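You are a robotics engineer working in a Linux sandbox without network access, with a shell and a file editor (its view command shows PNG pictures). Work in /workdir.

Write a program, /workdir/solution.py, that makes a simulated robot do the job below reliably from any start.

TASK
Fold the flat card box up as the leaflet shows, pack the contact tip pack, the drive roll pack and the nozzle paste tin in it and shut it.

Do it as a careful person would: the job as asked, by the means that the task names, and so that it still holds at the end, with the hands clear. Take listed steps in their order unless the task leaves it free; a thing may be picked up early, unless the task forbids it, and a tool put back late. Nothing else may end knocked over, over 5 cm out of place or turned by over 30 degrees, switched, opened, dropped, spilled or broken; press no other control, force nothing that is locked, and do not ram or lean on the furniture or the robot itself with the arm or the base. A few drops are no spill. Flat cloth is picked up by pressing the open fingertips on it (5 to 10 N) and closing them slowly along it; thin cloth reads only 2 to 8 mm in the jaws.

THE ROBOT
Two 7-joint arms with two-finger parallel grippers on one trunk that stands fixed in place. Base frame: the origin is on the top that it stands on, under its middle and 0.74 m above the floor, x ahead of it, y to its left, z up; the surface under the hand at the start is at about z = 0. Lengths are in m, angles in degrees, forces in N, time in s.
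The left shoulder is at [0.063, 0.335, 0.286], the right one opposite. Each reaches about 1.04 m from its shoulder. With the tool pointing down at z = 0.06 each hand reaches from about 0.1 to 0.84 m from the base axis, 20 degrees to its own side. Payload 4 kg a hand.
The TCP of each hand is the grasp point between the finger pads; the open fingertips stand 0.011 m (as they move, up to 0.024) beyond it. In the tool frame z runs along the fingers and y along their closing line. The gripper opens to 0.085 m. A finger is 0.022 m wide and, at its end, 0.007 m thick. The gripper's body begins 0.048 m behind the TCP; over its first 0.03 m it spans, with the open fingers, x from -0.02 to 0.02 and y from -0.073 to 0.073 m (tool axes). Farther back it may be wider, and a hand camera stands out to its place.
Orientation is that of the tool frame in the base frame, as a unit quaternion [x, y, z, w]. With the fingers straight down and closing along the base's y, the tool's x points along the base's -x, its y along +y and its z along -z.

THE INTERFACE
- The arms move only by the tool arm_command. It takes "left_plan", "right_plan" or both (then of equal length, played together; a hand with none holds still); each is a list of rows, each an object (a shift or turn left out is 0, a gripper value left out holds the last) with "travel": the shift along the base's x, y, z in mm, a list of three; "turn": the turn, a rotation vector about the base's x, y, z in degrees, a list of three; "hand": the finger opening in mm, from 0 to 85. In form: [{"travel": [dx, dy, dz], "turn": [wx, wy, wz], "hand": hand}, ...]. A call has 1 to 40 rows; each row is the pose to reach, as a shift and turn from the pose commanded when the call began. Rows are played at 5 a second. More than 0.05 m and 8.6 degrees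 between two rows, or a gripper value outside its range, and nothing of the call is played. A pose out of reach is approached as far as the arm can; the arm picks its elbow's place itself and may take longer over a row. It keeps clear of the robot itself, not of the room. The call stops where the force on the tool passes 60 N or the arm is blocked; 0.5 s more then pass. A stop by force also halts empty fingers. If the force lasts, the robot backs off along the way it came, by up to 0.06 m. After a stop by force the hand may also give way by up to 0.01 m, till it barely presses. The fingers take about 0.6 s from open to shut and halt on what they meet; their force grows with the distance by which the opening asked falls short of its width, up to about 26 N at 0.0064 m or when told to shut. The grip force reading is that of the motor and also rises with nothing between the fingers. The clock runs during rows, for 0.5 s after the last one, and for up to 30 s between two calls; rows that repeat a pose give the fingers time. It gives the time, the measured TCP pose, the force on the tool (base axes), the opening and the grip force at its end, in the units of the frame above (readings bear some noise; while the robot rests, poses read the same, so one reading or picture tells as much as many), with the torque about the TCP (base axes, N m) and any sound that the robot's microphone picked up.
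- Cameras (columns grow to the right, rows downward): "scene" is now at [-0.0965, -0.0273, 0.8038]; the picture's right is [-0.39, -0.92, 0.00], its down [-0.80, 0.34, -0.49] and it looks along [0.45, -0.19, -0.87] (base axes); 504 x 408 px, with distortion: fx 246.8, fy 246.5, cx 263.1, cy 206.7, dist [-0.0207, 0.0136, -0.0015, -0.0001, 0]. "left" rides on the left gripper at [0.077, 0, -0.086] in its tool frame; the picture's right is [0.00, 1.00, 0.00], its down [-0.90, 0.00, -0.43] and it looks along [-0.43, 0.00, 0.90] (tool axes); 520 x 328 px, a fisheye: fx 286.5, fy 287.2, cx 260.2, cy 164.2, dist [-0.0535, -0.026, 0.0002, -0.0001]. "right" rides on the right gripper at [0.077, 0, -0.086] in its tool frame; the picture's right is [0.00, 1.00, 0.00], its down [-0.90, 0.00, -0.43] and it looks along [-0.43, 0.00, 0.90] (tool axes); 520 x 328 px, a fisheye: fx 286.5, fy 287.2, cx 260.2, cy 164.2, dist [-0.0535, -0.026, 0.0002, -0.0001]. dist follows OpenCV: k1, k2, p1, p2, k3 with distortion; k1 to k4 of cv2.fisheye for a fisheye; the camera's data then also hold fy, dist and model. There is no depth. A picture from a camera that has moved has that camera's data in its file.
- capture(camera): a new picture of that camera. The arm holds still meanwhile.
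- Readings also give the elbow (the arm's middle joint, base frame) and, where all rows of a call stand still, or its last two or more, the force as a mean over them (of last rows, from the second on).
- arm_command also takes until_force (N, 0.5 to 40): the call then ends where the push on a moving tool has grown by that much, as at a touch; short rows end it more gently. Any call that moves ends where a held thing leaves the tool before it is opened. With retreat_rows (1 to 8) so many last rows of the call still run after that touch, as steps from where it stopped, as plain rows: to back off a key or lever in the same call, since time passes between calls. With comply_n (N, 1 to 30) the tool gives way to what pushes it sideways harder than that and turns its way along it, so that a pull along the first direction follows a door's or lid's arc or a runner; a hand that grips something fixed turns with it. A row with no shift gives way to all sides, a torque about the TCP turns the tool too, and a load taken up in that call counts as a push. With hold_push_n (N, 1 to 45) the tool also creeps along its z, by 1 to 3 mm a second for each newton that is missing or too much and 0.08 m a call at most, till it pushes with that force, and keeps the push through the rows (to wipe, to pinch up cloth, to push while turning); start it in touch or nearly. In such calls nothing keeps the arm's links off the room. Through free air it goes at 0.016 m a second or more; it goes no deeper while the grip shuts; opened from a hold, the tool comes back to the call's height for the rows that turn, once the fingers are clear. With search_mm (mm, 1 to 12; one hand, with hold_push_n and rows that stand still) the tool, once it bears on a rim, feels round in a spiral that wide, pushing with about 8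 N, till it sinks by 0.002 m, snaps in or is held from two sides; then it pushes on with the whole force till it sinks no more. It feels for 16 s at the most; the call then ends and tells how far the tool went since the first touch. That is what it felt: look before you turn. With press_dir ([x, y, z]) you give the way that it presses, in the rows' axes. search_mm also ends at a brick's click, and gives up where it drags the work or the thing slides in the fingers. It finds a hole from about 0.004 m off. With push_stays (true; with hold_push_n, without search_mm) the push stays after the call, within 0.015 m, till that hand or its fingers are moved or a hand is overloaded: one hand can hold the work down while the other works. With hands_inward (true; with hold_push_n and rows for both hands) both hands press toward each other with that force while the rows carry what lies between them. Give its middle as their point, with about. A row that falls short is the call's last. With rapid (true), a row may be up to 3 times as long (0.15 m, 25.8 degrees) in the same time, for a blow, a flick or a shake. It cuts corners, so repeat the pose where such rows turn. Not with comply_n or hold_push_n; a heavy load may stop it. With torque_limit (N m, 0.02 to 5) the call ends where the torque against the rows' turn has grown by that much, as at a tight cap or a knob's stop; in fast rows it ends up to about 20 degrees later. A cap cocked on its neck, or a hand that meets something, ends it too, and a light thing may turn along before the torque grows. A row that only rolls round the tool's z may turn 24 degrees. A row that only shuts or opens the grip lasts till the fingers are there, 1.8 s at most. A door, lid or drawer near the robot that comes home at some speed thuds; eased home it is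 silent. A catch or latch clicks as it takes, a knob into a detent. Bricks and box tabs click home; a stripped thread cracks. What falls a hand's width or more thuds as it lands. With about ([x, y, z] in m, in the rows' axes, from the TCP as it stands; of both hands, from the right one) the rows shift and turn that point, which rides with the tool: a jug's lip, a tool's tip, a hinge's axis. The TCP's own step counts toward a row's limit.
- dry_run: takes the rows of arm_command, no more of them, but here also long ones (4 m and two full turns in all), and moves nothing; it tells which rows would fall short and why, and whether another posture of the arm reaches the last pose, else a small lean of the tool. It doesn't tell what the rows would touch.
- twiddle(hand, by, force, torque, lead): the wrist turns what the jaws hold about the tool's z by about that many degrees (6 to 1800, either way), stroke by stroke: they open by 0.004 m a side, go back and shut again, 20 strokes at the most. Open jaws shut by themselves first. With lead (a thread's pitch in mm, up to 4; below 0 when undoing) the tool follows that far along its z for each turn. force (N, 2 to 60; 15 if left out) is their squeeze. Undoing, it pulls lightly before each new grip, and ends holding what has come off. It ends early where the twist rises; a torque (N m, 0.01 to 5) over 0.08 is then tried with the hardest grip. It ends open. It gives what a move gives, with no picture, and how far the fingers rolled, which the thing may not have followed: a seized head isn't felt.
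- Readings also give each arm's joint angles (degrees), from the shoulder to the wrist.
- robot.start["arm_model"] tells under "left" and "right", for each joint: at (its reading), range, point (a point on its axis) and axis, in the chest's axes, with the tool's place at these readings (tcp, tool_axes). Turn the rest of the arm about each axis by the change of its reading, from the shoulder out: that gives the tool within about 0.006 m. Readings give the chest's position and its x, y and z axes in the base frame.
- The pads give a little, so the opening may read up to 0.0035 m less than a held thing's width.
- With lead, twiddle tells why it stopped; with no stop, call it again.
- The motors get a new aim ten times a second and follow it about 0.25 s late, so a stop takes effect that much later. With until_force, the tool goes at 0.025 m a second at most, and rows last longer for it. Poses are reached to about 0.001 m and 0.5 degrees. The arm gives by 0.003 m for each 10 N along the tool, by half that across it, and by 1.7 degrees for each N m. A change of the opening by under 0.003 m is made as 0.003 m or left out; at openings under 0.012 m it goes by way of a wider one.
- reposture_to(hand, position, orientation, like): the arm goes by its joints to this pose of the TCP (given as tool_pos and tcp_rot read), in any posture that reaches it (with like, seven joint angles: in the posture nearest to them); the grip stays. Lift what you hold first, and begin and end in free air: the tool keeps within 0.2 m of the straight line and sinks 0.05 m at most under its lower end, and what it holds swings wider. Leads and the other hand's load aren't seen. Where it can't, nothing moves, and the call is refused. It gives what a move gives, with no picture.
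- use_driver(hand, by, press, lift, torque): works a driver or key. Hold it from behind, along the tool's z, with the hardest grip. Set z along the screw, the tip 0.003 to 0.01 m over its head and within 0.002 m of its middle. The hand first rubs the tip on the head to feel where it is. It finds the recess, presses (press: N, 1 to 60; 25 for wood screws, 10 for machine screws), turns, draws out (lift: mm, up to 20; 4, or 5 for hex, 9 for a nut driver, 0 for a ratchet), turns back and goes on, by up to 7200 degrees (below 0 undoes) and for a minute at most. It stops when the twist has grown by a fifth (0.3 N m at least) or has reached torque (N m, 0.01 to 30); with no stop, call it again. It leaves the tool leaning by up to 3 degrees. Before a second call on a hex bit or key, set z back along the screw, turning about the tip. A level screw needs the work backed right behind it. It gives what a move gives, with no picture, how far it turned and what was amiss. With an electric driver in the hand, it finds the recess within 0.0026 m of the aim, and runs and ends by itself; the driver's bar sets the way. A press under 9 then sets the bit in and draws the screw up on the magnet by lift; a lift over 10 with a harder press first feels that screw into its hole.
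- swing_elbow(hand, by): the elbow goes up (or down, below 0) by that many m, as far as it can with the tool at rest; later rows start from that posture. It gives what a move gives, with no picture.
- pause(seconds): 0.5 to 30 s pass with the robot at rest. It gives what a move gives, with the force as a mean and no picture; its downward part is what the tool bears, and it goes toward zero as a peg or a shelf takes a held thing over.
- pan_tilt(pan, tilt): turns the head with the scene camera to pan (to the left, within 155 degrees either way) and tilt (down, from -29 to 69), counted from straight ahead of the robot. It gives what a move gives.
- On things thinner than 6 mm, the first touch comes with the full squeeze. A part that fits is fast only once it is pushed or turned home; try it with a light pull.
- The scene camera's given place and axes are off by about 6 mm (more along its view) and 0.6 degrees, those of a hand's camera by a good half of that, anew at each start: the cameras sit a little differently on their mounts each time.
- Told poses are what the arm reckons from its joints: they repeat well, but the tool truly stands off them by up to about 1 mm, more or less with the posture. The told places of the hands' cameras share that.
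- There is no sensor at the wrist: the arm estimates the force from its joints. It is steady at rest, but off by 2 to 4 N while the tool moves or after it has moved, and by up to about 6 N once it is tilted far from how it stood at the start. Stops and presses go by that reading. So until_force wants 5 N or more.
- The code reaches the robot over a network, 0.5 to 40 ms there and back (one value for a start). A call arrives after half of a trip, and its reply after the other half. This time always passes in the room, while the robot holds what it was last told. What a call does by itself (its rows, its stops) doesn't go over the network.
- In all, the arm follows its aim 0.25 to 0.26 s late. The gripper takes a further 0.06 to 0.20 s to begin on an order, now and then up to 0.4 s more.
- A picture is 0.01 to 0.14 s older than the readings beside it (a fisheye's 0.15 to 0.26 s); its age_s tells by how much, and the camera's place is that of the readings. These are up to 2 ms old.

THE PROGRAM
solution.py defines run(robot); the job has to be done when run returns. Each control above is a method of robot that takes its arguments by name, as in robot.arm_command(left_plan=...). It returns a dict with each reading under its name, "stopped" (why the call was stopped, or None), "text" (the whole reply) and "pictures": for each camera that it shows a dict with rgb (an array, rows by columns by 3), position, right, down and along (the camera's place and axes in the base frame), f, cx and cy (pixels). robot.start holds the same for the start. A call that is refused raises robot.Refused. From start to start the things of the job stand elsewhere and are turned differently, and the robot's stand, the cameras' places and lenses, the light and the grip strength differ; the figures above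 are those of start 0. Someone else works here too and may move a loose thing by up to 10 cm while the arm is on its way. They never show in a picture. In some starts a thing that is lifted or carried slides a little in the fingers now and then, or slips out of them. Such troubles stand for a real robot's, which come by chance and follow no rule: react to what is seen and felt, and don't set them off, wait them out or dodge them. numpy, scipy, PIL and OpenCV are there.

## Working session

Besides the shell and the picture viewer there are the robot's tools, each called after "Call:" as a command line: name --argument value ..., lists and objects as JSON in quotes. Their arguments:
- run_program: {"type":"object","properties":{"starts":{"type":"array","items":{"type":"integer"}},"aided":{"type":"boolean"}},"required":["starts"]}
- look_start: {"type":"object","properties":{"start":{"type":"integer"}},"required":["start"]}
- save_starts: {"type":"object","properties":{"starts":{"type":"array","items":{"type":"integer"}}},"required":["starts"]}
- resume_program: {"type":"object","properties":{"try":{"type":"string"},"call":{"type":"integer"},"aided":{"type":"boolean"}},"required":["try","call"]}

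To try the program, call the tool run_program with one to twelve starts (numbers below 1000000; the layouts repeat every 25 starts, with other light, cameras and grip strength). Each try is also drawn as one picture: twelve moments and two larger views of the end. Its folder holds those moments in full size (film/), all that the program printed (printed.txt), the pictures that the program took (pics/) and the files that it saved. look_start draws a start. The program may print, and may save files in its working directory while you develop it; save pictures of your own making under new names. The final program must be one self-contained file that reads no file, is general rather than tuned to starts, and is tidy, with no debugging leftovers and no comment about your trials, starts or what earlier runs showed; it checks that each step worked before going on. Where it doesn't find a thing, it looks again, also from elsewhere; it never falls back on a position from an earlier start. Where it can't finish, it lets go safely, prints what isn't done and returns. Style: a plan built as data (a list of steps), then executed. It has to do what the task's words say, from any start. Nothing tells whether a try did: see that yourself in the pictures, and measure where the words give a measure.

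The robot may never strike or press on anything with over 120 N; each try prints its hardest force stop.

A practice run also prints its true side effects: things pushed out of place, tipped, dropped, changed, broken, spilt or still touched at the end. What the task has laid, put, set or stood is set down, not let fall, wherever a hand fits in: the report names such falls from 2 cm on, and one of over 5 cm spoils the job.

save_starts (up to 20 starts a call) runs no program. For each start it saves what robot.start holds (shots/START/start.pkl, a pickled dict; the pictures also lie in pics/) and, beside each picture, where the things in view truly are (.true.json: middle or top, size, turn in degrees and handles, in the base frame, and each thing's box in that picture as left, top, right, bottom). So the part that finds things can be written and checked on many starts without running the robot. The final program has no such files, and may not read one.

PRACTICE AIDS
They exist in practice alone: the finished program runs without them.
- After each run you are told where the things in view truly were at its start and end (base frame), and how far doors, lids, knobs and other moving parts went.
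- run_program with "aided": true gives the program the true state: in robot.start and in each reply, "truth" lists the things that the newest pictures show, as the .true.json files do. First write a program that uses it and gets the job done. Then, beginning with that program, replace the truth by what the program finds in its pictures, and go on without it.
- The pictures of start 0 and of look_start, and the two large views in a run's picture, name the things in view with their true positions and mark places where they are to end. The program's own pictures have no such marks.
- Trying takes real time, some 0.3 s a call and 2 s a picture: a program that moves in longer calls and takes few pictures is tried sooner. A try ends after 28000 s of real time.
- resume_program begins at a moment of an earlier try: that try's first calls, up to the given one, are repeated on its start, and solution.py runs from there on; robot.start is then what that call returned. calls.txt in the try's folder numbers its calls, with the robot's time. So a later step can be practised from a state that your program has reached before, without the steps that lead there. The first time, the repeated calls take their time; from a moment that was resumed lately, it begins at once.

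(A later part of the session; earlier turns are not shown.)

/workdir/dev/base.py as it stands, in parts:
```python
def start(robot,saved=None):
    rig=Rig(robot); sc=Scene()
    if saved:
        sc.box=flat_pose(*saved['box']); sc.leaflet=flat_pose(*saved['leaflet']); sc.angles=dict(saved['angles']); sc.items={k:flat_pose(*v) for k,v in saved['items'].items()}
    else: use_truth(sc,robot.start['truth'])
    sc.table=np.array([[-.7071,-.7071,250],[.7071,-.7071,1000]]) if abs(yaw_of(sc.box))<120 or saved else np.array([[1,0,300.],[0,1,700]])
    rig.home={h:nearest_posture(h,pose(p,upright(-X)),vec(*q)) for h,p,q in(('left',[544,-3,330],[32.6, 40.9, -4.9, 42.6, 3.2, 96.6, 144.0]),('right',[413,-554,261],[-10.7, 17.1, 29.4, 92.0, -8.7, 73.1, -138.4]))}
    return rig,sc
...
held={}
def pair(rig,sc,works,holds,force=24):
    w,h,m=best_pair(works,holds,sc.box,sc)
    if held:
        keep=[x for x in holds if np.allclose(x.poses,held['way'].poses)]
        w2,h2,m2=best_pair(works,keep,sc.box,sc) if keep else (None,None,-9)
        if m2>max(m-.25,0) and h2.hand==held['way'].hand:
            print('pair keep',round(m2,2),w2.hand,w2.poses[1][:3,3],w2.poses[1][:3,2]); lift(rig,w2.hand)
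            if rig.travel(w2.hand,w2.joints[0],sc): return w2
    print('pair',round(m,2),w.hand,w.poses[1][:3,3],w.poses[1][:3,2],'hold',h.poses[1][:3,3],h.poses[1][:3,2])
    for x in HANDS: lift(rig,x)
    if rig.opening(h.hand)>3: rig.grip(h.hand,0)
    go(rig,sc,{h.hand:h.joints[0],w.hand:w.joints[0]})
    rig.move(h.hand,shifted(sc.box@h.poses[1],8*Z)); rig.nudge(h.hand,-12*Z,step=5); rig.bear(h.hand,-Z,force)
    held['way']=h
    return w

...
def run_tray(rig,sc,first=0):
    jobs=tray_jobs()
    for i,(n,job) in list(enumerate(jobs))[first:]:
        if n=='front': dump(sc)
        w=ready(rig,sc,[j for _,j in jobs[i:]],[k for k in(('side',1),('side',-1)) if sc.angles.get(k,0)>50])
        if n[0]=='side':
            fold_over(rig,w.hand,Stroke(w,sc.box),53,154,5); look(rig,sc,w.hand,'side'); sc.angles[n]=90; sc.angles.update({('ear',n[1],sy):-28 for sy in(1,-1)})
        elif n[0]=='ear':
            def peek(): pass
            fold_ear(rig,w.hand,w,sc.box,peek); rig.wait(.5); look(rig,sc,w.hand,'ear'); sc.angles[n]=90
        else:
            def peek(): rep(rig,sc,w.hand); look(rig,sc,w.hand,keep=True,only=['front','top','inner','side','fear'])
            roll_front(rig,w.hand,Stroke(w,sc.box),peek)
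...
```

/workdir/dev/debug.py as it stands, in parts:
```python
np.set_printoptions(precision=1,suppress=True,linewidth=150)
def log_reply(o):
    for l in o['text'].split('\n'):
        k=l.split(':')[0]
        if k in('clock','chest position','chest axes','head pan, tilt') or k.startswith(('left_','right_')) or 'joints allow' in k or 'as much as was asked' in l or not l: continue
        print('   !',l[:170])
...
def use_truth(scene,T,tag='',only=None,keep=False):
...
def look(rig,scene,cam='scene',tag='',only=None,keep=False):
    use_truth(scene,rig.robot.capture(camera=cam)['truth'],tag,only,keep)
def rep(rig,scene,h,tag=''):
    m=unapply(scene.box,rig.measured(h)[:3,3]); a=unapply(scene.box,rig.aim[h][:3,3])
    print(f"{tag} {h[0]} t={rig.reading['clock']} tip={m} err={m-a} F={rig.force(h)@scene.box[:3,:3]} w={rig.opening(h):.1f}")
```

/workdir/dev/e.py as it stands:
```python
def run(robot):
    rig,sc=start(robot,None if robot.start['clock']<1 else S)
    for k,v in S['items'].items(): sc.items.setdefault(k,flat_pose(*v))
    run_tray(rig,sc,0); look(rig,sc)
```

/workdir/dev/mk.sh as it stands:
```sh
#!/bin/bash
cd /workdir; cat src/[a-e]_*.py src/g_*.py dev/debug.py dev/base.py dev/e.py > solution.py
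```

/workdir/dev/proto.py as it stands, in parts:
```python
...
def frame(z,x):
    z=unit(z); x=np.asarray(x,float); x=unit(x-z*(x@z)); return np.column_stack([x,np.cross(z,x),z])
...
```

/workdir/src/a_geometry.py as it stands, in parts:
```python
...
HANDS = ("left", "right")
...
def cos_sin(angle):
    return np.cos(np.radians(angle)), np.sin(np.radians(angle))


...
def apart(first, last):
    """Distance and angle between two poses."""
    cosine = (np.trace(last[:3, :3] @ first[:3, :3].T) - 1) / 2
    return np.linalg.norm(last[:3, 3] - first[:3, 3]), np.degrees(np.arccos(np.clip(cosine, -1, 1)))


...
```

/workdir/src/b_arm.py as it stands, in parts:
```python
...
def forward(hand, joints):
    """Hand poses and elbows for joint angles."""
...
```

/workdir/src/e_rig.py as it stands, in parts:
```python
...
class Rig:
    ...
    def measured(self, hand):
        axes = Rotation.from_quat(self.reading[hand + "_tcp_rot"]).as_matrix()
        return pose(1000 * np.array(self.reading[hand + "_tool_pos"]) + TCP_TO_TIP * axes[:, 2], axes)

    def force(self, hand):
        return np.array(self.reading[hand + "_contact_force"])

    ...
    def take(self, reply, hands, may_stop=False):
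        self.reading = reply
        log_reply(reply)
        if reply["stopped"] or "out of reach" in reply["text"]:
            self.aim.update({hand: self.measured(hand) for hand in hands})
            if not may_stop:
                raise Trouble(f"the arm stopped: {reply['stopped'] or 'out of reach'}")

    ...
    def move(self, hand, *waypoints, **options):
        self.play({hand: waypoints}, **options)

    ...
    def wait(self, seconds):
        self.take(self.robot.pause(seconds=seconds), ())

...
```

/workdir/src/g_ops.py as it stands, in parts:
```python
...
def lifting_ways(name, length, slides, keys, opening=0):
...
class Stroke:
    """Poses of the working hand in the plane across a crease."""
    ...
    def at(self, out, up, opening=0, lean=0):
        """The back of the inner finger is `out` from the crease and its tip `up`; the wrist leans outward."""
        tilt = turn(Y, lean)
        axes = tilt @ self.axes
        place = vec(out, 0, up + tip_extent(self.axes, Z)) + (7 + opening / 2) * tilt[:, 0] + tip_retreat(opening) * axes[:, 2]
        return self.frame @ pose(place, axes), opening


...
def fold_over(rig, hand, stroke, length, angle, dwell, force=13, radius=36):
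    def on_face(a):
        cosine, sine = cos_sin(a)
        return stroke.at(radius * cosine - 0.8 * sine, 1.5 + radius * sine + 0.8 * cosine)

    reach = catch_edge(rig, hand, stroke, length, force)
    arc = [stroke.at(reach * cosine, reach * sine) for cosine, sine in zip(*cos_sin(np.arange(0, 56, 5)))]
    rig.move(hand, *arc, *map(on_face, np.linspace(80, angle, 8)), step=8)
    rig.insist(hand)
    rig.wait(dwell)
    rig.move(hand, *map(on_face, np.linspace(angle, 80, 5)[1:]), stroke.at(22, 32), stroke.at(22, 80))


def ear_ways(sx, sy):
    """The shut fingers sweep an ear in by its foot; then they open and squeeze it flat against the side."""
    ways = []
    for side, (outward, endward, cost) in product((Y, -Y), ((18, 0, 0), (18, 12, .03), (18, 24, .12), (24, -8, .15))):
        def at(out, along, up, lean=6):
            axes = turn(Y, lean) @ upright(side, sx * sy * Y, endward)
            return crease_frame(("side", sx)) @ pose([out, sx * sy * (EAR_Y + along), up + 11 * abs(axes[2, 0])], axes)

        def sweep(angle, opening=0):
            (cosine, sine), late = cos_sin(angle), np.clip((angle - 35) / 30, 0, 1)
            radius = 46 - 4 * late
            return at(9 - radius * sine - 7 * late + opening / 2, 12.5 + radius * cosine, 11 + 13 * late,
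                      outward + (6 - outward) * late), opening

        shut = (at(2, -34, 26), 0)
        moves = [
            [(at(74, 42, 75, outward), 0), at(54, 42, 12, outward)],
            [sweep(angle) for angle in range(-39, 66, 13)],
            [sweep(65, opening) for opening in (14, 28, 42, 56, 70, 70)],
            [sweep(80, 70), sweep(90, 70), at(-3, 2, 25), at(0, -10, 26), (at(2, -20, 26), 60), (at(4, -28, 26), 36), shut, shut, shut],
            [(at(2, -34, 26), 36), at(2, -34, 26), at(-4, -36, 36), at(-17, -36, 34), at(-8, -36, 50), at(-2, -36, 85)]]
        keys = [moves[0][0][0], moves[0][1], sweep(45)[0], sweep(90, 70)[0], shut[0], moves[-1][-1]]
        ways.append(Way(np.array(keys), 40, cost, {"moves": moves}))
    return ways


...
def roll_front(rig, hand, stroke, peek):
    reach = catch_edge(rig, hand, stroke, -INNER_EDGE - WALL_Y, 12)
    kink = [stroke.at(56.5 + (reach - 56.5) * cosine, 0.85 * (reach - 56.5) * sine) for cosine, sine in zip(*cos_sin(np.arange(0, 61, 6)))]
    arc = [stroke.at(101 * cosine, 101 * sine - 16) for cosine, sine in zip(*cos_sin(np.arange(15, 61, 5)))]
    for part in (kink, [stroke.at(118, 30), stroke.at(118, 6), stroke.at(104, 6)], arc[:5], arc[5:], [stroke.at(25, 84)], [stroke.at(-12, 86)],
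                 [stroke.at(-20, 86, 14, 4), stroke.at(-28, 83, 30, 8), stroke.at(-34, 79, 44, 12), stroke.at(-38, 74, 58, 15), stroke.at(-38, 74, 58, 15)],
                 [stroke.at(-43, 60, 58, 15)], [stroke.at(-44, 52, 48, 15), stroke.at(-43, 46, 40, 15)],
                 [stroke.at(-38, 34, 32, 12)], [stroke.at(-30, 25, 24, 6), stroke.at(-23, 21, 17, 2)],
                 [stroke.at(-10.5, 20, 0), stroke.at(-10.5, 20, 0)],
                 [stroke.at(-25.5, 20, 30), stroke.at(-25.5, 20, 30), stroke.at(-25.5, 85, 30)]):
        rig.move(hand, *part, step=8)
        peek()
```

Call:
run_program --starts '[12]' --aided true

```text
start 12: the program ran to its end; ended at 228 s after 123 calls; force stops 0; side effects: spares box is still touched; picture: runs/035_start12/film.png
truly, at the start (base frame, m): flat card box middle [0.281, -0.35, 0.002], turned 39.0 degrees; contact tip pack middle [0.43, -0.714, 0.009], turned -146.0 degrees; flat card box inside top [0.28, -0.348, 0.003], turned 39.0 degrees; drive roll pack middle [0.392, -0.583, 0.009], turned -179.0 degrees; nozzle paste tin middle [0.612, -0.626, 0.01], turned -98.0 degrees; leaflet middle [0.491, -0.063, 0.133], turned -47.0 degrees; flat card box inner wall middle [0.383, -0.476, 0.002], turned to -0.0 degrees (shut 90.0, open 0.0); flat card box wall top middle [0.365, -0.453, 0.002], turned to -0.0 degrees (shut 90.0, open 0.0); flat card box front wall middle [0.346, -0.43, 0.002], turned to -0.0 degrees (shut 90.0, open 0.0); flat card box right front ear middle [0.434, -0.358, 0.002], turned to -0.0 degrees (shut 90.0, open 0.0); flat card box left front ear middle [0.258, -0.5, 0.002], turned to -0.0 degrees (shut 90.0, open 0.0); flat card box right side middle [0.369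, -0.278, 0.002], turned to -0.0 degrees (shut 90.0, open 0.0); flat card box left side middle [0.193, -0.421, 0.002], turned to -0.0 degrees (shut 90.0, open 0.0); flat card box right back ear middle [0.305, -0.199, 0.002], turned to 0.0 degrees (shut 90.0, open 0.0)
truly, at the end (base frame, m): flat card box middle [0.302, -0.354, 0.001], turned 101.0 degrees; contact tip pack middle [0.43, -0.714, 0.009], turned -146.0 degrees; flat card box inside top [0.301, -0.354, 0.003], turned 101.0 degrees; drive roll pack middle [0.392, -0.583, 0.009], turned -179.0 degrees; nozzle paste tin middle [0.612, -0.626, 0.01], turned -98.0 degrees; flat card box left back ear middle [0.243, -0.427, 0.031], turned to 91.4 degrees (shut 90.0, open 0.0); flat card box back wall middle [0.201, -0.373, 0.002], turned to 0.2 degrees (shut 90.0, open 0.0); flat card box left side middle [0.32, -0.441, 0.028], turned to 83.4 degrees (shut 90.0, open 0.0); flat card box right front ear middle [0.364, -0.279, 0.032], turned to 87.2 degrees (shut 90.0, open 0.0); flat card box right back ear middle [0.22, -0.307, 0.032], turned to 91.8 degrees (shut 90.0, open 0.0); flat card box left front ear middle [0.386, -0.399, 0.031], turned to 89.9 degrees (shut 90.0, open 0.0); flat card box front wall middle [0.404, -0.334, 0.002], turned to 0.0 degrees (shut 90.0, open 0.0); flat card box right side middle [0.285, -0.265, 0.028], turned to 81.4 degrees (shut 90.0, open 0.0); flat card box wall top middle [0.433, -0.328, 0.002], turned to 4.1 degrees (shut 90.0, open 0.0); flat card box inner wall middle [0.461, -0.322, 0.007], turned to 6.3 degrees (shut 90.0, open 0.0); flat card box lid middle [0.105, -0.392, 0.002], turned to -0.2 degrees (shut 90.0, open 0.0)
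truly, parts that move: flat card box inner wall turns from 90 (shut) to 0 (open) degrees: -0 at the start, -0 to 23.7 on the way, 6.3 at the end; flat card box wall top turns from 90 (shut) to 0 (open) degrees: -0 at the start, -0 to 19.6 on the way, 4.1 at the end; flat card box front wall turns from 90 (shut) to 0 (open) degrees: -0 at the start, -0.1 to 5.4 on the way, 0 at the end; flat card box right front ear turns from 90 (shut) to 0 (open) degrees: -0 at the start, -50.7 to 172 on the way, 87.2 at the end; flat card box left front ear turns from 90 (shut) to 0 (open) degrees: -0 at the start, -28.6 to 172.1 on the way, 89.9 at the end; flat card box right side turns from 90 (shut) to 0 (open) degrees: -0 at the start, -0 to 152.8 on the way, 81.4 at the end; flat card box left side turns from 90 (shut) to 0 (open) degrees: -0 at the start, -0 to 147.1 on the way, 83.4 at the end; flat card box right back ear turns from 90 (shut) to 0 (open) degrees: 0 at the start, -50.6 to 172.1 on the way, 91.8 at the end
: {'contact tip pack': [430.0, -714.0, -146.0], 'drive roll pack': [392.0, -583.0, -179.0], 'nozzle paste tin': [612.0, -626.0, -98.0]}}
pair 0.61 left [  15. -202.    3.] [-0.4  0.  -0.9] hold [-25.   45.    4.5] [ 0.1  0.1 -1. ]
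 l t=206.8 tip=[  17.6 -174.8   40.6] err=[  2.6 -14.    5.5] F=[  2.6 -11.9   3.8] w=0.0
  look  Lfear=90 Lside=83 MOVED [0.3 2. ] 1 tilt 0 Rfear=92 Rside=82 inner=24 top=20
 l t=209.6 tip=[  14.9 -193.7   12.9] err=[-0.1 -6.1  2.4] F=[-2.6 -7.6 -0.9] w=0.0
  look  Lfear=90 Lside=83 MOVED [0.3 2. ] 1 tilt 0 Rfear=92 Rside=82 inner=9 top=6
 l t=211.9 tip=[  15.4 -172.5   49.3] err=[ 0.4 -6.2  2.9] F=[-0.5 -7.3  0.4] w=0.0
  look  Lfear=90 Lside=83 MOVED [0.3 2. ] 1 tilt 0 Rfear=92 Rside=82 front=5 inner=21 top=19
 l t=214.5 tip=[  14.8 -134.2   76.8] err=[-0.2 -0.1  0.8] F=[-1.1 -1.2 -1.1] w=0.0
  look  Lfear=90 Lside=83 MOVED [0.3 2. ] 1 tilt 0 Rfear=92 Rside=82 inner=6 top=4
 l t=215.9 tip=[  14.4 -108.9   88.6] err=[-0.6 -0.3  0.1] F=[-1.  -0.6 -2.1] w=0.0
  look  Lfear=90 Lside=83 MOVED [0.3 2. ] 1 tilt 0 Rfear=92 Rside=82 inner=6 top=4
 l t=217.5 tip=[ 14.9 -71.9  90.6] err=[-0.1 -0.3  0.1] F=[ 0.3  0.1 -2.9] w=0.0
  look  Lfear=90 Lside=83 MOVED [0.3 2. ] 1 tilt 0 Rfear=92 Rside=82 inner=6 top=4
 l t=219.5 tip=[ 13.1 -72.2  65.2] err=[-0.   0.1  0.1] F=[ 0.4 -2.4 -0.3] w=58.0
  look  Lfear=90 Lside=83 MOVED [0.3 2. ] 1 tilt 0 Rfear=92 Rside=82 inner=6 top=4
 l t=220.6 tip=[ 13.2 -67.   51.1] err=[ 0.1  0.3 -0. ] F=[ 0.4 -1.4  0.3] w=58.0
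  look  Lfear=90 Lside=83 MOVED [0.3 2. ] 1 tilt 0 Rfear=92 Rside=82 inner=6 top=4
 l t=221.6 tip=[ 13.9 -58.9  42.2] err=[-0.5  0.4  0. ] F=[ 0.9 -0.8 -0.2] w=39.9
  look  Lfear=90 Lside=83 MOVED [0.3 2. ] 1 tilt 0 Rfear=92 Rside=82 inner=6 top=4
 l t=222.8 tip=[ 14.3 -61.   34. ] err=[-0.4 -0.   0.8] F=[ 0.2  0.2 -1. ] w=31.9
  look  Lfear=90 Lside=83 MOVED [0.3 2. ] 1 tilt 0 Rfear=92 Rside=82 inner=6 top=4
 l t=223.8 tip=[ 16.1 -69.9  24.9] err=[ 1.  -0.8 -0.3] F=[ 0.3 -1.3 -1.2] w=16.8
  look  Lfear=90 Lside=83 MOVED [0.3 2. ] 1 tilt 0 Rfear=92 Rside=82 inner=6 top=4
 l t=224.8 tip=[ 15.2 -73.   24.6] err=[0.2 0.1 0.1] F=[ 1.3  0.2 -2.3] w=2.3
  look  Lfear=90 Lside=83 MOVED [0.3 2. ] 1 tilt 0 Rfear=88 Rside=81 inner=6 top=4
 l t=228.0 tip=[ 14.7 -72.9  89. ] err=[-0.1  0.2 -0.1] F=[-0.6 -1.2 -2.8] w=30.0
  look  Lfear=90 Lside=83 MOVED [0.3 2. ] 1 tilt 0 Rfear=87 Rside=81 inner=6 top=4
  look  Lbear=91 Lfear=90 Lside=83 MOVED [0.3 2. ] 1 tilt 0 Rbear=92 Rfear=87 Rside=81 inner=6 top=4
```

```bash
cd /workdir; head -18 runs/035_start12/printed.txt | cut -c1-200; ls runs/035_start12/pics/*.png | tr '\n' ' ' | sed 's/runs.035_start12.pics.//g'
```

```text
  look  
pair 0.87 left [153.5  30.    3. ] [ 0.  0. -1.] hold [-50.  -45.    5.3] [ 0.   0.2 -1. ]
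  look side MOVED [-3.   1.1] 1 tilt 0 Rbear=-21 Rfear=-21 Rside=88
slide left 0.87 [ 19.2 -16.1   0. ] 60
  look slid Rbear=-21 Rfear=-21 Rside=88
pair 0.86 right [-153.5  -30.     3. ] [ 0.  0. -1.] hold [25.  45.   7.8] [-0.4  0.  -0.9]
  look side Lbear=-12 Lfear=-12 Lside=85 MOVED [-3.1 -0.5] 1 tilt 0 Rbear=-21 Rfear=-21 Rside=88
pair keep 0.49 right [-140.5  115.3   13.4] [ 0.4  0.1 -0.9]
  look ear Lbear=92 Lfear=-12 Lside=84 MOVED [-2.3 -1.6] 0 tilt 0 Rbear=-21 Rfear=-21 Rside=88
pair keep 0.89 right [-140.5 -115.3   12. ] [ 0.3  0.  -1. ]
  look ear Lbear=92 Lfear=90 Lside=83 MOVED [-1.8  1.4] -1 tilt 0 Rbear=-21 Rfear=-21 Rside=88
pair 0.7 left [140.5 115.3  13.4] [-0.4  0.1 -0.9] hold [-25.    0.    5.3] [ 0.1  0.1 -1. ]
  look ear Lbear=92 Lfear=90 Lside=83 MOVED [4.1 0.3] 0 tilt 0 Rbear=92 Rfear=-21 Rside=88
pair keep 0.69 left [ 140.5 -115.3   14.2] [-0.3  0.2 -0.9]
  look ear Lbear=92 Lfear=90 Lside=83 Rbear=92 Rfear=92 Rside=82
SAVED {'box': [304.0, -354.0, 100.0], 'leaflet': [491.0, -63.0, -47.0], 'angles': {('ear', 1, -1): 90, ('ear', -1, -1): 90, ('side', 1): 82, ('side', -1): 83, ('ear', 1, 1): 92, ('ear', -1, 1): 92}, '
pair 0.61 left [  15. -202.    3.] [-0.4  0.  -0.9] hold [-25.   45.    4.5] [ 0.1  0.1 -1. ]
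 l t=206.8 tip=[  17.6 -174.8   40.6] err=[  2.6 -14.    5.5] F=[  2.6 -11.9   3.8] w=0.0
000_left.png 000_right.png 000_scene.png 024_left.png 034_left.png 055_right.png 065_right.png 075_right.png 095_left.png 106_left.png 123_left.png 125_left.png 128_left.png 130_left.png 132_left.png 134_left.png 136_left.png 138_left.png 140_left.png 142_left.png 145_left.png 147_left.png 149_left.png 150_scene.png 
```

```bash
cd /workdir; python3 - <<'E'
s=open('src/e_rig.py').read()
s=s.replace("        log_reply(reply)\n","        log_reply(self, reply)\n")
open('src/e_rig.py','w').write(s)
s=open('dev/debug.py').read()
s=s.replace("def log_reply(o):\n","""def log_reply(rig,o):
    import json
    if not hasattr(rig.robot,'st'):
        with open('contact.jsonl','a') as f:
            for h in HANDS: f.write(json.dumps(dict(h=h,aim=rig.aim[h].round(4).tolist(),m=rig.measured(h).round(4).tolist(),F=list(o[h+'_contact_force']),T=list(o[h+'_torque']),q=list(o[h+'_joint angles']),stop=o['stopped']))+'\\n')
""")
open('dev/debug.py','w').write(s)
s=open('src/g_ops.py').read()
a=s.index("        shut = (at(2, -34, 26), 0)"); b=s.index("        keys = [moves")
s=s[:a]+'''        shut = (at(-2, -34, 26), 0)
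        moves = [
            [(at(74, 42, 75, outward), 0), at(54, 42, 12, outward)],
            [sweep(angle) for angle in range(-39, 66, 13)],
            [sweep(65, opening) for opening in (14, 28, 42, 56, 64, 64)],
            [sweep(80, 64), sweep(90, 64), at(-8, 2, 25)] + [(at(out, along, 26), opening) for out, along, opening in (
                (-14, -4, 52), (-15, -12, 48), (-14, -20, 42), (-10, -27, 30), (-6, -32, 16))] + [shut, shut, shut],
            [(at(-2, -34, 26), 36), at(-2, -34, 26), at(-8, -36, 36), at(-21, -36, 36), at(-8, -36, 50), at(-2, -36, 85)]]
'''+s[b:]
s=s.replace("def at(out, along, up, lean=6):","def at(out, along, up, lean=2):").replace("outward + (6 - outward) * late","outward + (2 - outward) * late").replace("sweep(90, 70)[0]","sweep(90, 64)[0]")
s=s.replace("arc = [stroke.at(101 * cosine, 101 * sine - 16) for cosine, sine in zip(*cos_sin(np.arange(15, 61, 5)))]","arc = [stroke.at(96 * cosine, 96 * sine - 20) for cosine, sine in zip(*cos_sin(np.arange(20, 66, 5)))]")
s=s.replace("for part in (kink, [stroke.at(118, 30), stroke.at(118, 6), stroke.at(104, 6)], arc[:5], arc[5:], [stroke.at(25, 84)]","for part in (kink + [stroke.at(64, 33)], [stroke.at(116, 24), stroke.at(116, 6), stroke.at(102, 6)], arc[:5], arc[5:], [stroke.at(20, 80)]")
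open('src/g_ops.py','w').write(s)
s=open('dev/base.py').read()
s=s.replace("53,154,5)","53,158,5)")
s=s.replace("    held['way']=h\n","    held['way']=h; look(rig,sc,w.hand,None)\n")
open('dev/base.py','w').write(s)
E
bash dev/mk.sh
```

```text
(no output)
```

Call:
run_program --starts '[12]' --aided true

```text
start 12: the program ran to its end; ended at 273 s after 140 calls; force stops 0; side effects: spares box is still touched; picture: runs/036_start12/film.png
truly, at the start (base frame, m): flat card box middle [0.281, -0.35, 0.002], turned 39.0 degrees; contact tip pack middle [0.43, -0.714, 0.009], turned -146.0 degrees; flat card box inside top [0.28, -0.348, 0.003], turned 39.0 degrees; drive roll pack middle [0.392, -0.583, 0.009], turned -179.0 degrees; nozzle paste tin middle [0.612, -0.626, 0.01], turned -98.0 degrees; leaflet middle [0.491, -0.063, 0.133], turned -47.0 degrees; flat card box inner wall middle [0.383, -0.476, 0.002], turned to -0.0 degrees (shut 90.0, open 0.0); flat card box wall top middle [0.365, -0.453, 0.002], turned to -0.0 degrees (shut 90.0, open 0.0); flat card box front wall middle [0.346, -0.43, 0.002], turned to -0.0 degrees (shut 90.0, open 0.0); flat card box right front ear middle [0.434, -0.358, 0.002], turned to -0.0 degrees (shut 90.0, open 0.0); flat card box left front ear middle [0.258, -0.5, 0.002], turned to -0.0 degrees (shut 90.0, open 0.0); flat card box right side middle [0.369, -0.278, 0.002], turned to -0.0 degrees (shut 90.0, open 0.0); flat card box left side middle [0.193, -0.421, 0.002], turned to -0.0 degrees (shut 90.0, open 0.0); flat card box right back ear middle [0.305, -0.199, 0.002], turned to 0.0 degrees (shut 90.0, open 0.0)
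truly, at the end (base frame, m): flat card box middle [0.334, -0.382, 0.001], turned 90.0 degrees; flat card box inside top [0.332, -0.382, 0.003], turned 90.0 degrees; drive roll pack middle [0.392, -0.583, 0.009], turned -179.0 degrees; nozzle paste tin middle [0.612, -0.626, 0.01], turned -98.0 degrees; flat card box inner wall middle [0.425, -0.383, 0.065], turned to 68.1 degrees (shut 90.0, open 0.0); flat card box right back ear middle [0.262, -0.324, 0.029], turned to 93.4 degrees (shut 90.0, open 0.0); flat card box back wall middle [0.23, -0.382, 0.002], turned to 0.3 degrees (shut 90.0, open 0.0); flat card box left back ear middle [0.261, -0.441, 0.029], turned to 92.2 degrees (shut 90.0, open 0.0); flat card box wall top middle [0.445, -0.383, 0.046], turned to 24.0 degrees (shut 90.0, open 0.0); flat card box left front ear middle [0.407, -0.441, 0.029], turned to 88.6 degrees (shut 90.0, open 0.0); flat card box front wall middle [0.427, -0.383, 0.022], turned to 50.2 degrees (shut 90.0, open 0.0); flat card box right side middle [0.334, -0.295, 0.028], turned to 88.0 degrees (shut 90.0, open 0.0); flat card box left side middle [0.333, -0.47, 0.028], turned to 87.1 degrees (shut 90.0, open 0.0); flat card box right front ear middle [0.407, -0.325, 0.029], turned to 89.6 degrees (shut 90.0, open 0.0); flat card box lid middle [0.132, -0.381, 0.002], turned to -0.3 degrees (shut 90.0, open 0.0); flat card box right lid wing middle [0.129, -0.279, 0.002], turned to 0.0 degrees (shut 90.0, open 0.0)
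truly, parts that move: flat card box inner wall turns from 90 (shut) to 0 (open) degrees: -0 at the start, -0 to 124.1 on the way, 68.1 at the end; flat card box wall top turns from 90 (shut) to 0 (open) degrees: -0 at the start, -0 to 41.1 on the way, 24 at the end; flat card box front wall turns from 90 (shut) to 0 (open) degrees: -0 at the start, -0.3 to 90.2 on the way, 50.2 at the end; flat card box right front ear turns from 90 (shut) to 0 (open) degrees: -0 at the start, -66.9 to 172.1 on the way, 89.6 at the end; flat card box left front ear turns from 90 (shut) to 0 (open) degrees: -0 at the start, -41 to 172 on the way, 88.6 at the end; flat card box right side turns from 90 (shut) to 0 (open) degrees: -0 at the start, -0 to 157.6 on the way, 88 at the end; flat card box left side turns from 90 (shut) to 0 (open) degrees: -0 at the start, -0 to 150.1 on the way, 87.1 at the end; flat card box right back ear turns from 90 (shut) to 0 (open) degrees: 0 at the start, -66.9 to 172.1 on the way, 93.4 at the end
.55 right [ -15. -202.    3.] [ 0.2  0.  -1. ] hold [ 0.  45.   4.5] [-0.2  0.  -1. ]
 r t=250.7 tip=[ -16.8 -158.9   47.8] err=[ -1.8 -11.3  12.5] F=[  0.8 -13.2  20.3] w=0.0
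  look  Lfear=92 Lside=82 MOVED [-2.  1.] 0 tilt 0 Rfear=92 Rside=88 inner=60 top=8
 r t=253.7 tip=[ -15.3 -188.6   10.8] err=[-0.3 -3.   2.5] F=[-0.1 -5.5  3.8] w=0.0
  look  Lfear=92 Lside=82 MOVED [-2.  1.] 0 tilt 0 Rfear=92 Rside=88 inner=34 top=5
 r t=256.2 tip=[ -15.1 -157.4   43.6] err=[-0.1 -0.2 -0.4] F=[ 0.4 -2.9 -1.1] w=0.0
  look  Lfear=92 Lside=82 MOVED [-3.   0.9] 0 tilt 0 Rfear=92 Rside=88 front=14 inner=52 top=12
 r t=258.8 tip=[ -15.3 -124.5   69.5] err=[-0.3 -0.3  0.2] F=[ 0.5 -3.9 -0.8] w=0.0
  look  Lfear=92 Lside=82 MOVED [-3.   0.9] 0 tilt 0 Rfear=92 Rside=88 front=37 inner=56 top=14
 r t=260.2 tip=[ -15.1 -103.2   82.1] err=[-0.1  0.4 -0.2] F=[ 0.7 -3.5  0.4] w=0.0
  look  Lfear=92 Lside=82 MOVED [-3.   0.9] 0 tilt 0 Rfear=92 Rside=88 front=52 inner=52 top=13
 r t=261.8 tip=[-15.1 -71.6  88.7] err=[-0.1  0.   0.4] F=[ 0.9 -3.1  0.8] w=0.0
  look  Lfear=92 Lside=82 MOVED [-3.   0.9] 0 tilt 0 Rfear=92 Rside=88 front=73 inner=49 top=12
 r t=263.8 tip=[-14.6 -72.5  63.8] err=[-0.5 -0.2  1.2] F=[-0.8 -2.1  1.9] w=58.4
  look  Lfear=92 Lside=82 MOVED [-3.   0.9] 0 tilt 0 Rfear=92 Rside=88 front=82 inner=65 top=16
 r t=264.8 tip=[-14.5 -66.5  49.9] err=[-0.4  0.8  1.3] F=[-0.2 -1.8  3.7] w=58.4
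  look  Lfear=92 Lside=82 MOVED [-3.   0.9] 0 tilt 0 Rfear=92 Rside=88 front=85 inner=81 top=17
 r t=265.8 tip=[-14.9 -59.3  41.2] err=[-0.2  0.   1.3] F=[ 0.3 -1.6  2.8] w=40.7
  look  Lfear=89 Lside=84 MOVED [-3.   0.9] 0 tilt 0 Rfear=92 Rside=88 front=87 inner=100 top=16
 r t=266.8 tip=[-14.4 -61.   33. ] err=[ 0.5 -0.   2. ] F=[ 0.3 -3.   6.6] w=31.9
  look  Lfear=90 Lside=84 MOVED [-3.   0.9] 0 tilt 0 Rfear=92 Rside=88 front=90 inner=118 top=15
 r t=267.7 tip=[-14.5 -63.7  29. ] err=[0.6 5.4 6. ] F=[ 0.6  8.3 17.3] w=26.9
  look  Lfear=90 Lside=85 MOVED [-3.   0.9] 0 tilt 0 Rfear=90 Rside=88 front=90 inner=120 top=28
 r t=268.8 tip=[-14.2 -70.1  24.8] err=[0.8 3.  2.5] F=[0.2 5.6 6.4] w=17.2
  look  Lfear=90 Lside=86 MOVED [-3.  -1.1] 1 tilt 0 Rfear=90 Rside=88 front=90 inner=124 top=41
 r t=272.9 tip=[-15.1 -72.4  87.2] err=[-0.2  0.7  0.3] F=[ 0.3 -1.4 -0.2] w=30.0
  look  Lfear=89 Lside=87 MOVED [-3.  -1.1] 1 tilt 0 Rfear=90 Rside=88 front=50 inner=68 top=24
  look  Lbear=92 Lfear=89 Lside=87 MOVED [-3.  -1.1] 1 tilt 0 Rbear=93 Rfear=90 Rside=88 front=50 inner=68 top=24
```

```bash
cd /workdir; head -17 runs/036_start12/printed.txt | cut -c1-150; cat > dev/fitk.py <<'E'
import json,glob,sys,numpy as np,runpy
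from scipy.optimize import nnls
G={}; exec(''.join(open(f).read() for f in sorted(glob.glob('/workdir/src/[ab]_*.py'))),G); globals().update({k:v for k,v in G.items() if not k.startswith('__')})
def jac(h,q):
    P=forward(h,np.vstack([q,q+np.eye(7)*.01]))[0]; s=np.radians(.01)
    return np.array([np.r_[(p[:3,3]-P[0][:3,3])/1000,Rotation.from_matrix(p[:3,:3]@P[0][:3,:3].T).as_rotvec()]/s for p in P[1:]]).T
A=[];b=[];seen=set();FF=[];JJ=[]
for f in sys.argv[1:]:
  for l in open(f):
    d=json.loads(l); F=np.array(d['F']); aim=np.array(d['aim']); m=np.array(d['m'])
    key=(d['h'],tuple(aim[:3,3].round(1)))
    if np.linalg.norm(F)<6 or d['stop'] or key in seen: continue
    seen.add(key); J=jac(d['h'],np.array(d['q'])); T=np.array(d['T'])+np.cross(-m[:3,2]*.024,F)
    tau=J.T@np.r_[F,T]; A.append(J[:3]*tau*1000); b.append(m[:3,3]-aim[:3,3]); FF.append(F); JJ.append(J)
A=np.array(A);b=np.array(b); x,_=nnls(A.reshape(-1,7),b.ravel()); print(len(A),'K',(1/np.maximum(x,1e-6)).round(),'rms',(A@x-b).std(0).round(2),'raw',np.sqrt((b**2).mean(0)).round(2))
g=np.array([[1,1,1,1,0,0,0],[0,0,0,0,1,1,1]]).T; y,_=nnls(A.reshape(-1,7)@g,b.ravel()); print('two groups',1/y,(A@g@y-b).std(0).round(2))
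E
python3 dev/fitk.py runs/036_start12/contact.jsonl
```

```text
  look  
pair 0.87 left [153.5  30.    3. ] [ 0.  0. -1.] hold [-50.  -45.    5.3] [ 0.   0.2 -1. ]
  look side MOVED [-2.2  0.5] 1 tilt 0 Rbear=-31 Rfear=-31 Rside=90
slide right 0.87 [ 22.2 -51.3   0. ] 50
  look slid Rbear=-31 Rfear=-31 Rside=90
pair 0.92 right [-153.5    0.     3. ] [ 0.  0. -1.] hold [ 50.  -45.    5.3] [-0.2  0.  -1. ]
  look side Lbear=-17 Lfear=-17 Lside=86 Rbear=-31 Rfear=-31 Rside=90
pair keep 0.59 right [-140.5  115.3   13.4] [ 0.4  0.1 -0.9]
  look ear Lbear=92 Lfear=-17 Lside=84 MOVED [ 0. -4.] 0 tilt 0 Rbear=-31 Rfear=-31 Rside=89
pair keep 0.81 right [-140.5 -115.3   14.2] [ 0.3  0.2 -0.9]
  look ear Lbear=92 Lfear=92 Lside=82 MOVED [-0.  2.] -1 tilt 0 Rbear=-31 Rfear=-31 Rside=89
pair 0.9 left [140.5 115.3  12. ] [-0.3  0.  -1. ] hold [-50.    0.    5.3] [ 0.   0.2 -1. ]
  look ear Lbear=92 Lfear=92 Lside=82 MOVED [ 0. -2.] 0 tilt 0 Rbear=94 Rfear=-31 Rside=82
pair 0.65 left [ 140.5 -115.3   13.4] [-0.4 -0.1 -0.9] hold [-50.   45.    4.5] [ 0.   0.2 -1. ]
  look ear Lbear=92 Lfear=92 Lside=82 Rbear=94 Rfear=92 Rside=88
SAVED {'box': [332.0, -376.0, 89.0], 'leaflet': [491.0, -63.0, -47.0], 'angles': {('ear', 1, -1): 90, ('ear', -1, -1): 92, ('side', 1): 88, ('side', -
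pair 0.55 right [ -15. -202.    3.] [ 0.2  0.  -1. ] hold [ 0.  45.   4.5] [-0.2  0.  -1. ]Traceback (most recent call last):
  File "/workdir/dev/fitk.py", line 9, in <module>
    for l in open(f):
             ~~~~^^^
FileNotFoundError: [Errno 2] No such file or directory: 'runs/036_start12/contact.jsonl'
```

```bash
cd /workdir; ls runs/036_start12; ls; grep -n "contact.jsonl" solution.py | head
```

```text
calls.txt
film
film.png
pics
printed.txt
solution.py
dev
pics
runs
shots
solution.py
src
start0
794:        with open('contact.jsonl','a') as f:
```

```bash
cd /workdir; sed -i 's/contact.jsonl/contact.txt/' dev/debug.py; python3 - <<'E'
s=open('src/g_ops.py').read()
s=s.replace("at(-8, -36, 36), at(-21, -36, 36), at(-8, -36, 50)","at(-8, -36, 36), *[at(-21, -36, 36)] * 4, at(-8, -36, 50)")
s=s.replace("0.85 * (reach - 56.5) * sine) for cosine, sine in zip(*cos_sin(np.arange(0, 61, 6)))]","(reach - 56.5) * sine) for cosine, sine in zip(*cos_sin(np.arange(0, 85, 6)))]")
s=s.replace("kink + [stroke.at(64, 33)], [stroke.at(116, 24),","kink, [stroke.at(116, 40),")
s=s.replace("""                 [stroke.at(-25.5, 20, 30), stroke.at(-25.5, 20, 30), stroke.at(-25.5, 85, 30)]):""","""                 [stroke.at(-10.5, 14, 0), stroke.at(-10.5, 14, 0)], [stroke.at(-10.5, 8, 0), stroke.at(-10.5, 8, 0)],
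                 [stroke.at(-25.5, 12, 30), stroke.at(-25.5, 20, 30), stroke.at(-25.5, 85, 30)]):""")
s=s.replace("    rig.wait(dwell)\n","    rig.wait(dwell)\n    print('   overfold',rig.force(hand),(rig.measured(hand)-on_face(angle)[0])[:3,3]@stroke.frame[:3,:3])\n")
open('src/g_ops.py','w').write(s)
s=open('src/e_rig.py').read()
s=s.replace("> 18:","> 24:")
open('src/e_rig.py','w').write(s)
E
bash dev/mk.sh
```

```text
(no output)
```

Call:
run_program --starts '[12]' --aided true

```text
start 12: the program ran to its end; ended at 273 s after 146 calls; force stops 0; side effects: spares box is still touched; picture: runs/037_start12/film.png
truly, at the start (base frame, m): flat card box middle [0.281, -0.35, 0.002], turned 39.0 degrees; contact tip pack middle [0.43, -0.714, 0.009], turned -146.0 degrees; flat card box inside top [0.28, -0.348, 0.003], turned 39.0 degrees; drive roll pack middle [0.392, -0.583, 0.009], turned -179.0 degrees; nozzle paste tin middle [0.612, -0.626, 0.01], turned -98.0 degrees; leaflet middle [0.491, -0.063, 0.133], turned -47.0 degrees; flat card box inner wall middle [0.383, -0.476, 0.002], turned to -0.0 degrees (shut 90.0, open 0.0); flat card box wall top middle [0.365, -0.453, 0.002], turned to -0.0 degrees (shut 90.0, open 0.0); flat card box front wall middle [0.346, -0.43, 0.002], turned to -0.0 degrees (shut 90.0, open 0.0); flat card box right front ear middle [0.434, -0.358, 0.002], turned to -0.0 degrees (shut 90.0, open 0.0); flat card box left front ear middle [0.258, -0.5, 0.002], turned to -0.0 degrees (shut 90.0, open 0.0); flat card box right side middle [0.369, -0.278, 0.002], turned to -0.0 degrees (shut 90.0, open 0.0); flat card box left side middle [0.193, -0.421, 0.002], turned to -0.0 degrees (shut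 90.0, open 0.0); flat card box right back ear middle [0.305, -0.199, 0.002], turned to 0.0 degrees (shut 90.0, open 0.0)
truly, at the end (base frame, m): flat card box middle [0.33, -0.382, 0.001], turned 88.0 degrees; flat card box inside top [0.329, -0.382, 0.003], turned 88.0 degrees; drive roll pack middle [0.392, -0.583, 0.009], turned -179.0 degrees; nozzle paste tin middle [0.612, -0.626, 0.01], turned -98.0 degrees; flat card box inner wall middle [0.419, -0.385, 0.066], turned to 34.3 degrees (shut 90.0, open 0.0); flat card box right back ear middle [0.261, -0.322, 0.028], turned to 93.5 degrees (shut 90.0, open 0.0); flat card box back wall middle [0.227, -0.378, 0.002], turned to 0.3 degrees (shut 90.0, open 0.0); flat card box left back ear middle [0.256, -0.436, 0.027], turned to 92.2 degrees (shut 90.0, open 0.0); flat card box wall top middle [0.44, -0.386, 0.046], turned to 55.3 degrees (shut 90.0, open 0.0); flat card box left front ear middle [0.402, -0.441, 0.027], turned to 89.5 degrees (shut 90.0, open 0.0); flat card box front wall middle [0.424, -0.385, 0.022], turned to 50.3 degrees (shut 90.0, open 0.0); flat card box right side middle [0.333, -0.296, 0.028], turned to 90.1 degrees (shut 90.0, open 0.0); flat card box left side middle [0.327, -0.468, 0.028], turned to 91.2 degrees (shut 90.0, open 0.0); flat card box right front ear middle [0.406, -0.328, 0.028], turned to 89.1 degrees (shut 90.0, open 0.0); flat card box lid middle [0.129, -0.375, 0.002], turned to -0.3 degrees (shut 90.0, open 0.0); flat card box right lid wing middle [0.129, -0.273, 0.002], turned to 0.0 degrees (shut 90.0, open 0.0)
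truly, parts that move: flat card box inner wall turns from 90 (shut) to 0 (open) degrees: -0 at the start, -0 to 63.9 on the way, 34.3 at the end; flat card box wall top turns from 90 (shut) to 0 (open) degrees: -0 at the start, -0 to 97.7 on the way, 55.3 at the end; flat card box front wall turns from 90 (shut) to 0 (open) degrees: -0 at the start, -0.1 to 89.5 on the way, 50.3 at the end; flat card box right front ear turns from 90 (shut) to 0 (open) degrees: -0 at the start, -74.6 to 172.1 on the way, 89.1 at the end; flat card box left front ear turns from 90 (shut) to 0 (open) degrees: -0 at the start, -75.8 to 172 on the way, 89.5 at the end; flat card box right side turns from 90 (shut) to 0 (open) degrees: -0 at the start, -0 to 159.8 on the way, 90.1 at the end; flat card box left side turns from 90 (shut) to 0 (open) degrees: -0 at the start, -0 to 160.2 on the way, 91.2 at the end; flat card box right back ear turns from 90 (shut) to 0 (open) degrees: 0 at the start, -74.5 to 172.1 on the way, 93.5 at the end
-0.2 -3.6  2.9] F=[ 0.7 -6.8  3. ] w=0.0
  look  Lfear=92 Lside=84 Rfear=92 Rside=85 inner=7 top=30
 r t=254.6 tip=[ -14.9 -157.3   44.4] err=[ 0.1 -0.2  0.4] F=[ 0.8 -3.9 -1.7] w=0.0
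  look  Lfear=92 Lside=84 Rfear=92 Rside=85 front=13 inner=13 top=50
 r t=257.2 tip=[ -15.4 -124.5   69.6] err=[-0.4 -0.3  0.3] F=[ 1.8 -4.8 -0.7] w=0.0
  look  Lfear=92 Lside=84 MOVED [-2.   0.9] 0 tilt 0 Rfear=92 Rside=85 front=36 inner=14 top=53
 r t=258.6 tip=[ -14.8 -104.    82.1] err=[ 0.2 -0.4 -0.2] F=[-0.2 -3.7  0.9] w=0.0
  look  Lfear=92 Lside=84 MOVED [-2.   0.9] 0 tilt 0 Rfear=92 Rside=85 front=50 inner=13 top=50
 r t=260.2 tip=[-15.  -71.4  88.4] err=[0.  0.2 0.1] F=[ 1.2 -4.1  1.1] w=0.0
  look  Lfear=92 Lside=84 MOVED [-2.   0.9] 0 tilt 0 Rfear=92 Rside=85 front=71 inner=12 top=47
 r t=262.2 tip=[-14.1 -71.7  64.2] err=[-0.1  0.5  1.5] F=[ 2.3 -0.4  3.9] w=58.4
  look  Lfear=92 Lside=84 MOVED [-2.  -0.1] 0 tilt 0 Rfear=92 Rside=85 front=85 inner=15 top=57
 r t=263.1 tip=[-13.9 -66.5  50.1] err=[0.1 0.8 1.4] F=[ 1.6 -0.6  5.4] w=58.8
  look  Lfear=94 Lside=85 MOVED [-2.  -0.1] 0 tilt 0 Rfear=93 Rside=85 front=85 inner=19 top=71
 r t=264.1 tip=[-15.  -59.7  41.5] err=[-0.3 -0.4  1.5] F=[ 1.1 -2.3  3.9] w=39.9
  look  Lfear=92 Lside=90 MOVED [-2.  -0.1] 0 tilt 0 Rfear=90 Rside=90 front=86 inner=17 top=92
 r t=265.6 tip=[-15.5 -61.4  33.5] err=[-0.6 -0.5  2.6] F=[ 1.2 -2.2  7.7] w=32.3
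  look  Lfear=92 Lside=91 MOVED [-2.  -0.1] 0 tilt 0 Rfear=90 Rside=90 front=90 inner=30 top=98
 r t=266.6 tip=[-15.4 -67.9  27.9] err=[-0.3  1.2  4.9] F=[-0.5  1.4 13.3] w=19.5
  look  Lfear=91 Lside=91 MOVED [-2.  -0.1] 0 tilt 0 Rfear=90 Rside=90 front=89 inner=61 top=98
 r t=268.1 tip=[-15.3 -68.4  27.8] err=[-0.3  4.7  5.5] F=[ 0.4  5.3 14.9] w=19.5
  look  Lfear=90 Lside=91 MOVED [-2.  -0.1] 0 tilt 0 Rfear=90 Rside=90 front=89 inner=63 top=97
 r t=269.1 tip=[-15.3 -68.5  27.8] err=[-0.3  4.6 11.5] F=[ 0.6  7.8 29.9] w=19.1
  look  Lfear=90 Lside=91 MOVED [-2.  -0.1] 0 tilt 0 Rfear=90 Rside=90 front=89 inner=63 top=97
 r t=270.1 tip=[-15.4 -68.7  27.8] err=[-0.4  4.4 17.5] F=[ 1.5 10.3 44.6] w=19.1
  look  Lfear=90 Lside=91 MOVED [-2.  -0.1] 0 tilt 0 Rfear=90 Rside=90 front=89 inner=64 top=96
 r t=272.9 tip=[-15.1 -73.3  87.5] err=[-0.1 -0.2  0.7] F=[ 0.3 -1.6  0. ] w=30.0
  look  Lfear=90 Lside=91 MOVED [-2.  -0.1] 0 tilt 0 Rfear=89 Rside=90 front=50 inner=34 top=55
  look  Lbear=92 Lfear=90 Lside=91 MOVED [-2.  -0.1] 0 tilt 0 Rbear=94 Rfear=89 Rside=90 front=50 inner=34 top=55
```

```bash
cd /workdir; grep -n "26[0-9]\.[0-9] s" runs/037_start12/calls.txt | cut -d: -f2 | tr '\n' ';'; head -21 runs/037_start12/printed.txt | cut -c1-130; python3 dev/fitk.py runs/037_start12/contact.txt
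```

```text
126 260.2 s arm_command;127 260.2 s capture;128 262.2 s arm_command;129 262.2 s capture;130 263.1 s arm_command;131 263.2 s capture;132 264.1 s arm_command;133 264.2 s capture;134 265.6 s arm_command;135 265.7 s capture;136 266.6 s arm_command;137 266.6 s capture;138 268.1 s arm_command;139 268.1 s capture;140 269.1 s arm_command;141 269.1 s capture;  look  
pair 0.87 left [153.5  30.    3. ] [ 0.  0. -1.] hold [-50.  -45.    5.3] [ 0.   0.2 -1. ]
   overfold [ 6.2 12.5 13.8] [-0.8 -1.  -2.5]
  look side MOVED [-2.2  0.5] 1 tilt 0 Rbear=-40 Rfear=-40 Rside=93
slide right 0.87 [ 22.2 -51.3   0. ] 50
  look slid Rbear=-40 Rfear=-40 Rside=90
pair 0.92 right [-153.5    0.     3. ] [ 0.  0. -1.] hold [ 50.  -45.    5.3] [-0.2  0.  -1. ]
   overfold [-0.1 -2.7 18.9] [-1.6  0.8 -1. ]
  look side Lbear=-41 Lfear=-41 Lside=93 Rbear=-40 Rfear=-40 Rside=90
pair keep 0.55 right [-140.5  115.3   13.4] [ 0.4  0.1 -0.9]
  look ear Lbear=92 Lfear=-41 Lside=86 MOVED [ 0.1 -3. ] 0 tilt 0 Rbear=-40 Rfear=-40 Rside=90
pair keep 0.62 right [-140.5 -115.3   14.2] [ 0.3  0.2 -0.9]
  look ear Lbear=92 Lfear=92 Lside=84 MOVED [0.9 3. ] -2 tilt 0 Rbear=-40 Rfear=-40 Rside=90
pair 0.89 left [140.5 115.3  12. ] [-0.3  0.  -1. ] hold [-50.    0.    5.3] [ 0.   0.2 -1. ]
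  look ear Lbear=92 Lfear=92 Lside=84 Rbear=94 Rfear=-40 Rside=83
pair 0.68 left [ 140.5 -115.3   13.4] [-0.4 -0.1 -0.9] hold [-50.   45.    4.5] [ 0.   0.2 -1. ]
  look ear Lbear=92 Lfear=92 Lside=84 Rbear=94 Rfear=92 Rside=85
SAVED {'box': [329.0, -376.0, 88.0], 'leaflet': [491.0, -63.0, -47.0], 'angles': {('ear', 1, -1): 90, ('ear', -1, -1): 92, ('side'
pair 0.55 right [ -15. -202.    3.] [ 0.2  0.  -1. ] hold [ 0.  45.   4.5] [-0.2  0.  -1. ]
 r t=248.7 tip=[ -16.3 -149.    52.9] err=[-1.3 -4.1  5.4] F=[ 0.2 -6.1  9.8] w=0.0
  look  Lfear=92 Lside=84 Rfear=92 Rside=85 inner=20 top=59Traceback (most recent call last):
  File "/workdir/dev/fitk.py", line 9, in <module>
    for l in open(f):
             ~~~~^^^
FileNotFoundError: [Errno 2] No such file or directory: 'runs/037_start12/contact.txt'
```

```bash
cd /workdir; sed -i "s#open('contact.txt','a')#open('/workdir/contact.txt','a')#" dev/debug.py
cat > dev/e.py <<'E'
def stroke_of(rig,sc,h,name,L,slides,*at):
    c=[Stroke(w,sc.box) for w in lifting_ways(name,L,slides,[])]
    st=min(c,key=lambda s:sum(apart(s.at(*at)[0],rig.aim[h]))); print(apart(st.at(*at)[0],rig.aim[h])); return st
def run(robot):
    import os; print(os.getcwd())
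    rig,sc=start(robot,S); use_truth(sc,robot.start['truth']); h='right'
    st=stroke_of(rig,sc,h,'front',111.4,(0,-15,15),-43,60,58,15)
    for part in ([(-49,52,58,15),(-51,45,50,12)],[(-49,36,45,6),(-45,28,41,0)],[(-41,21,38,-5),(-37,16,35,-8)],[(-30,16,27,-6),(-24,17,20,-4)],[(-19,18,14,-2),(-15.5,19,10,0),(-15.5,19,10,0)],[(-14,19,7,0)]*2,[(-14,14,7,0)]*2,[(-25.5,14,30,0)]*2+[(-25.5,85,30,0)]):
        rig.move(h,*[st.at(*p) for p in part],step=8)
        rep(rig,sc,h); look(rig,sc,h,keep=True,only=['front','top','inner','side'])
E
bash dev/mk.sh
```

```text
(no output)
```

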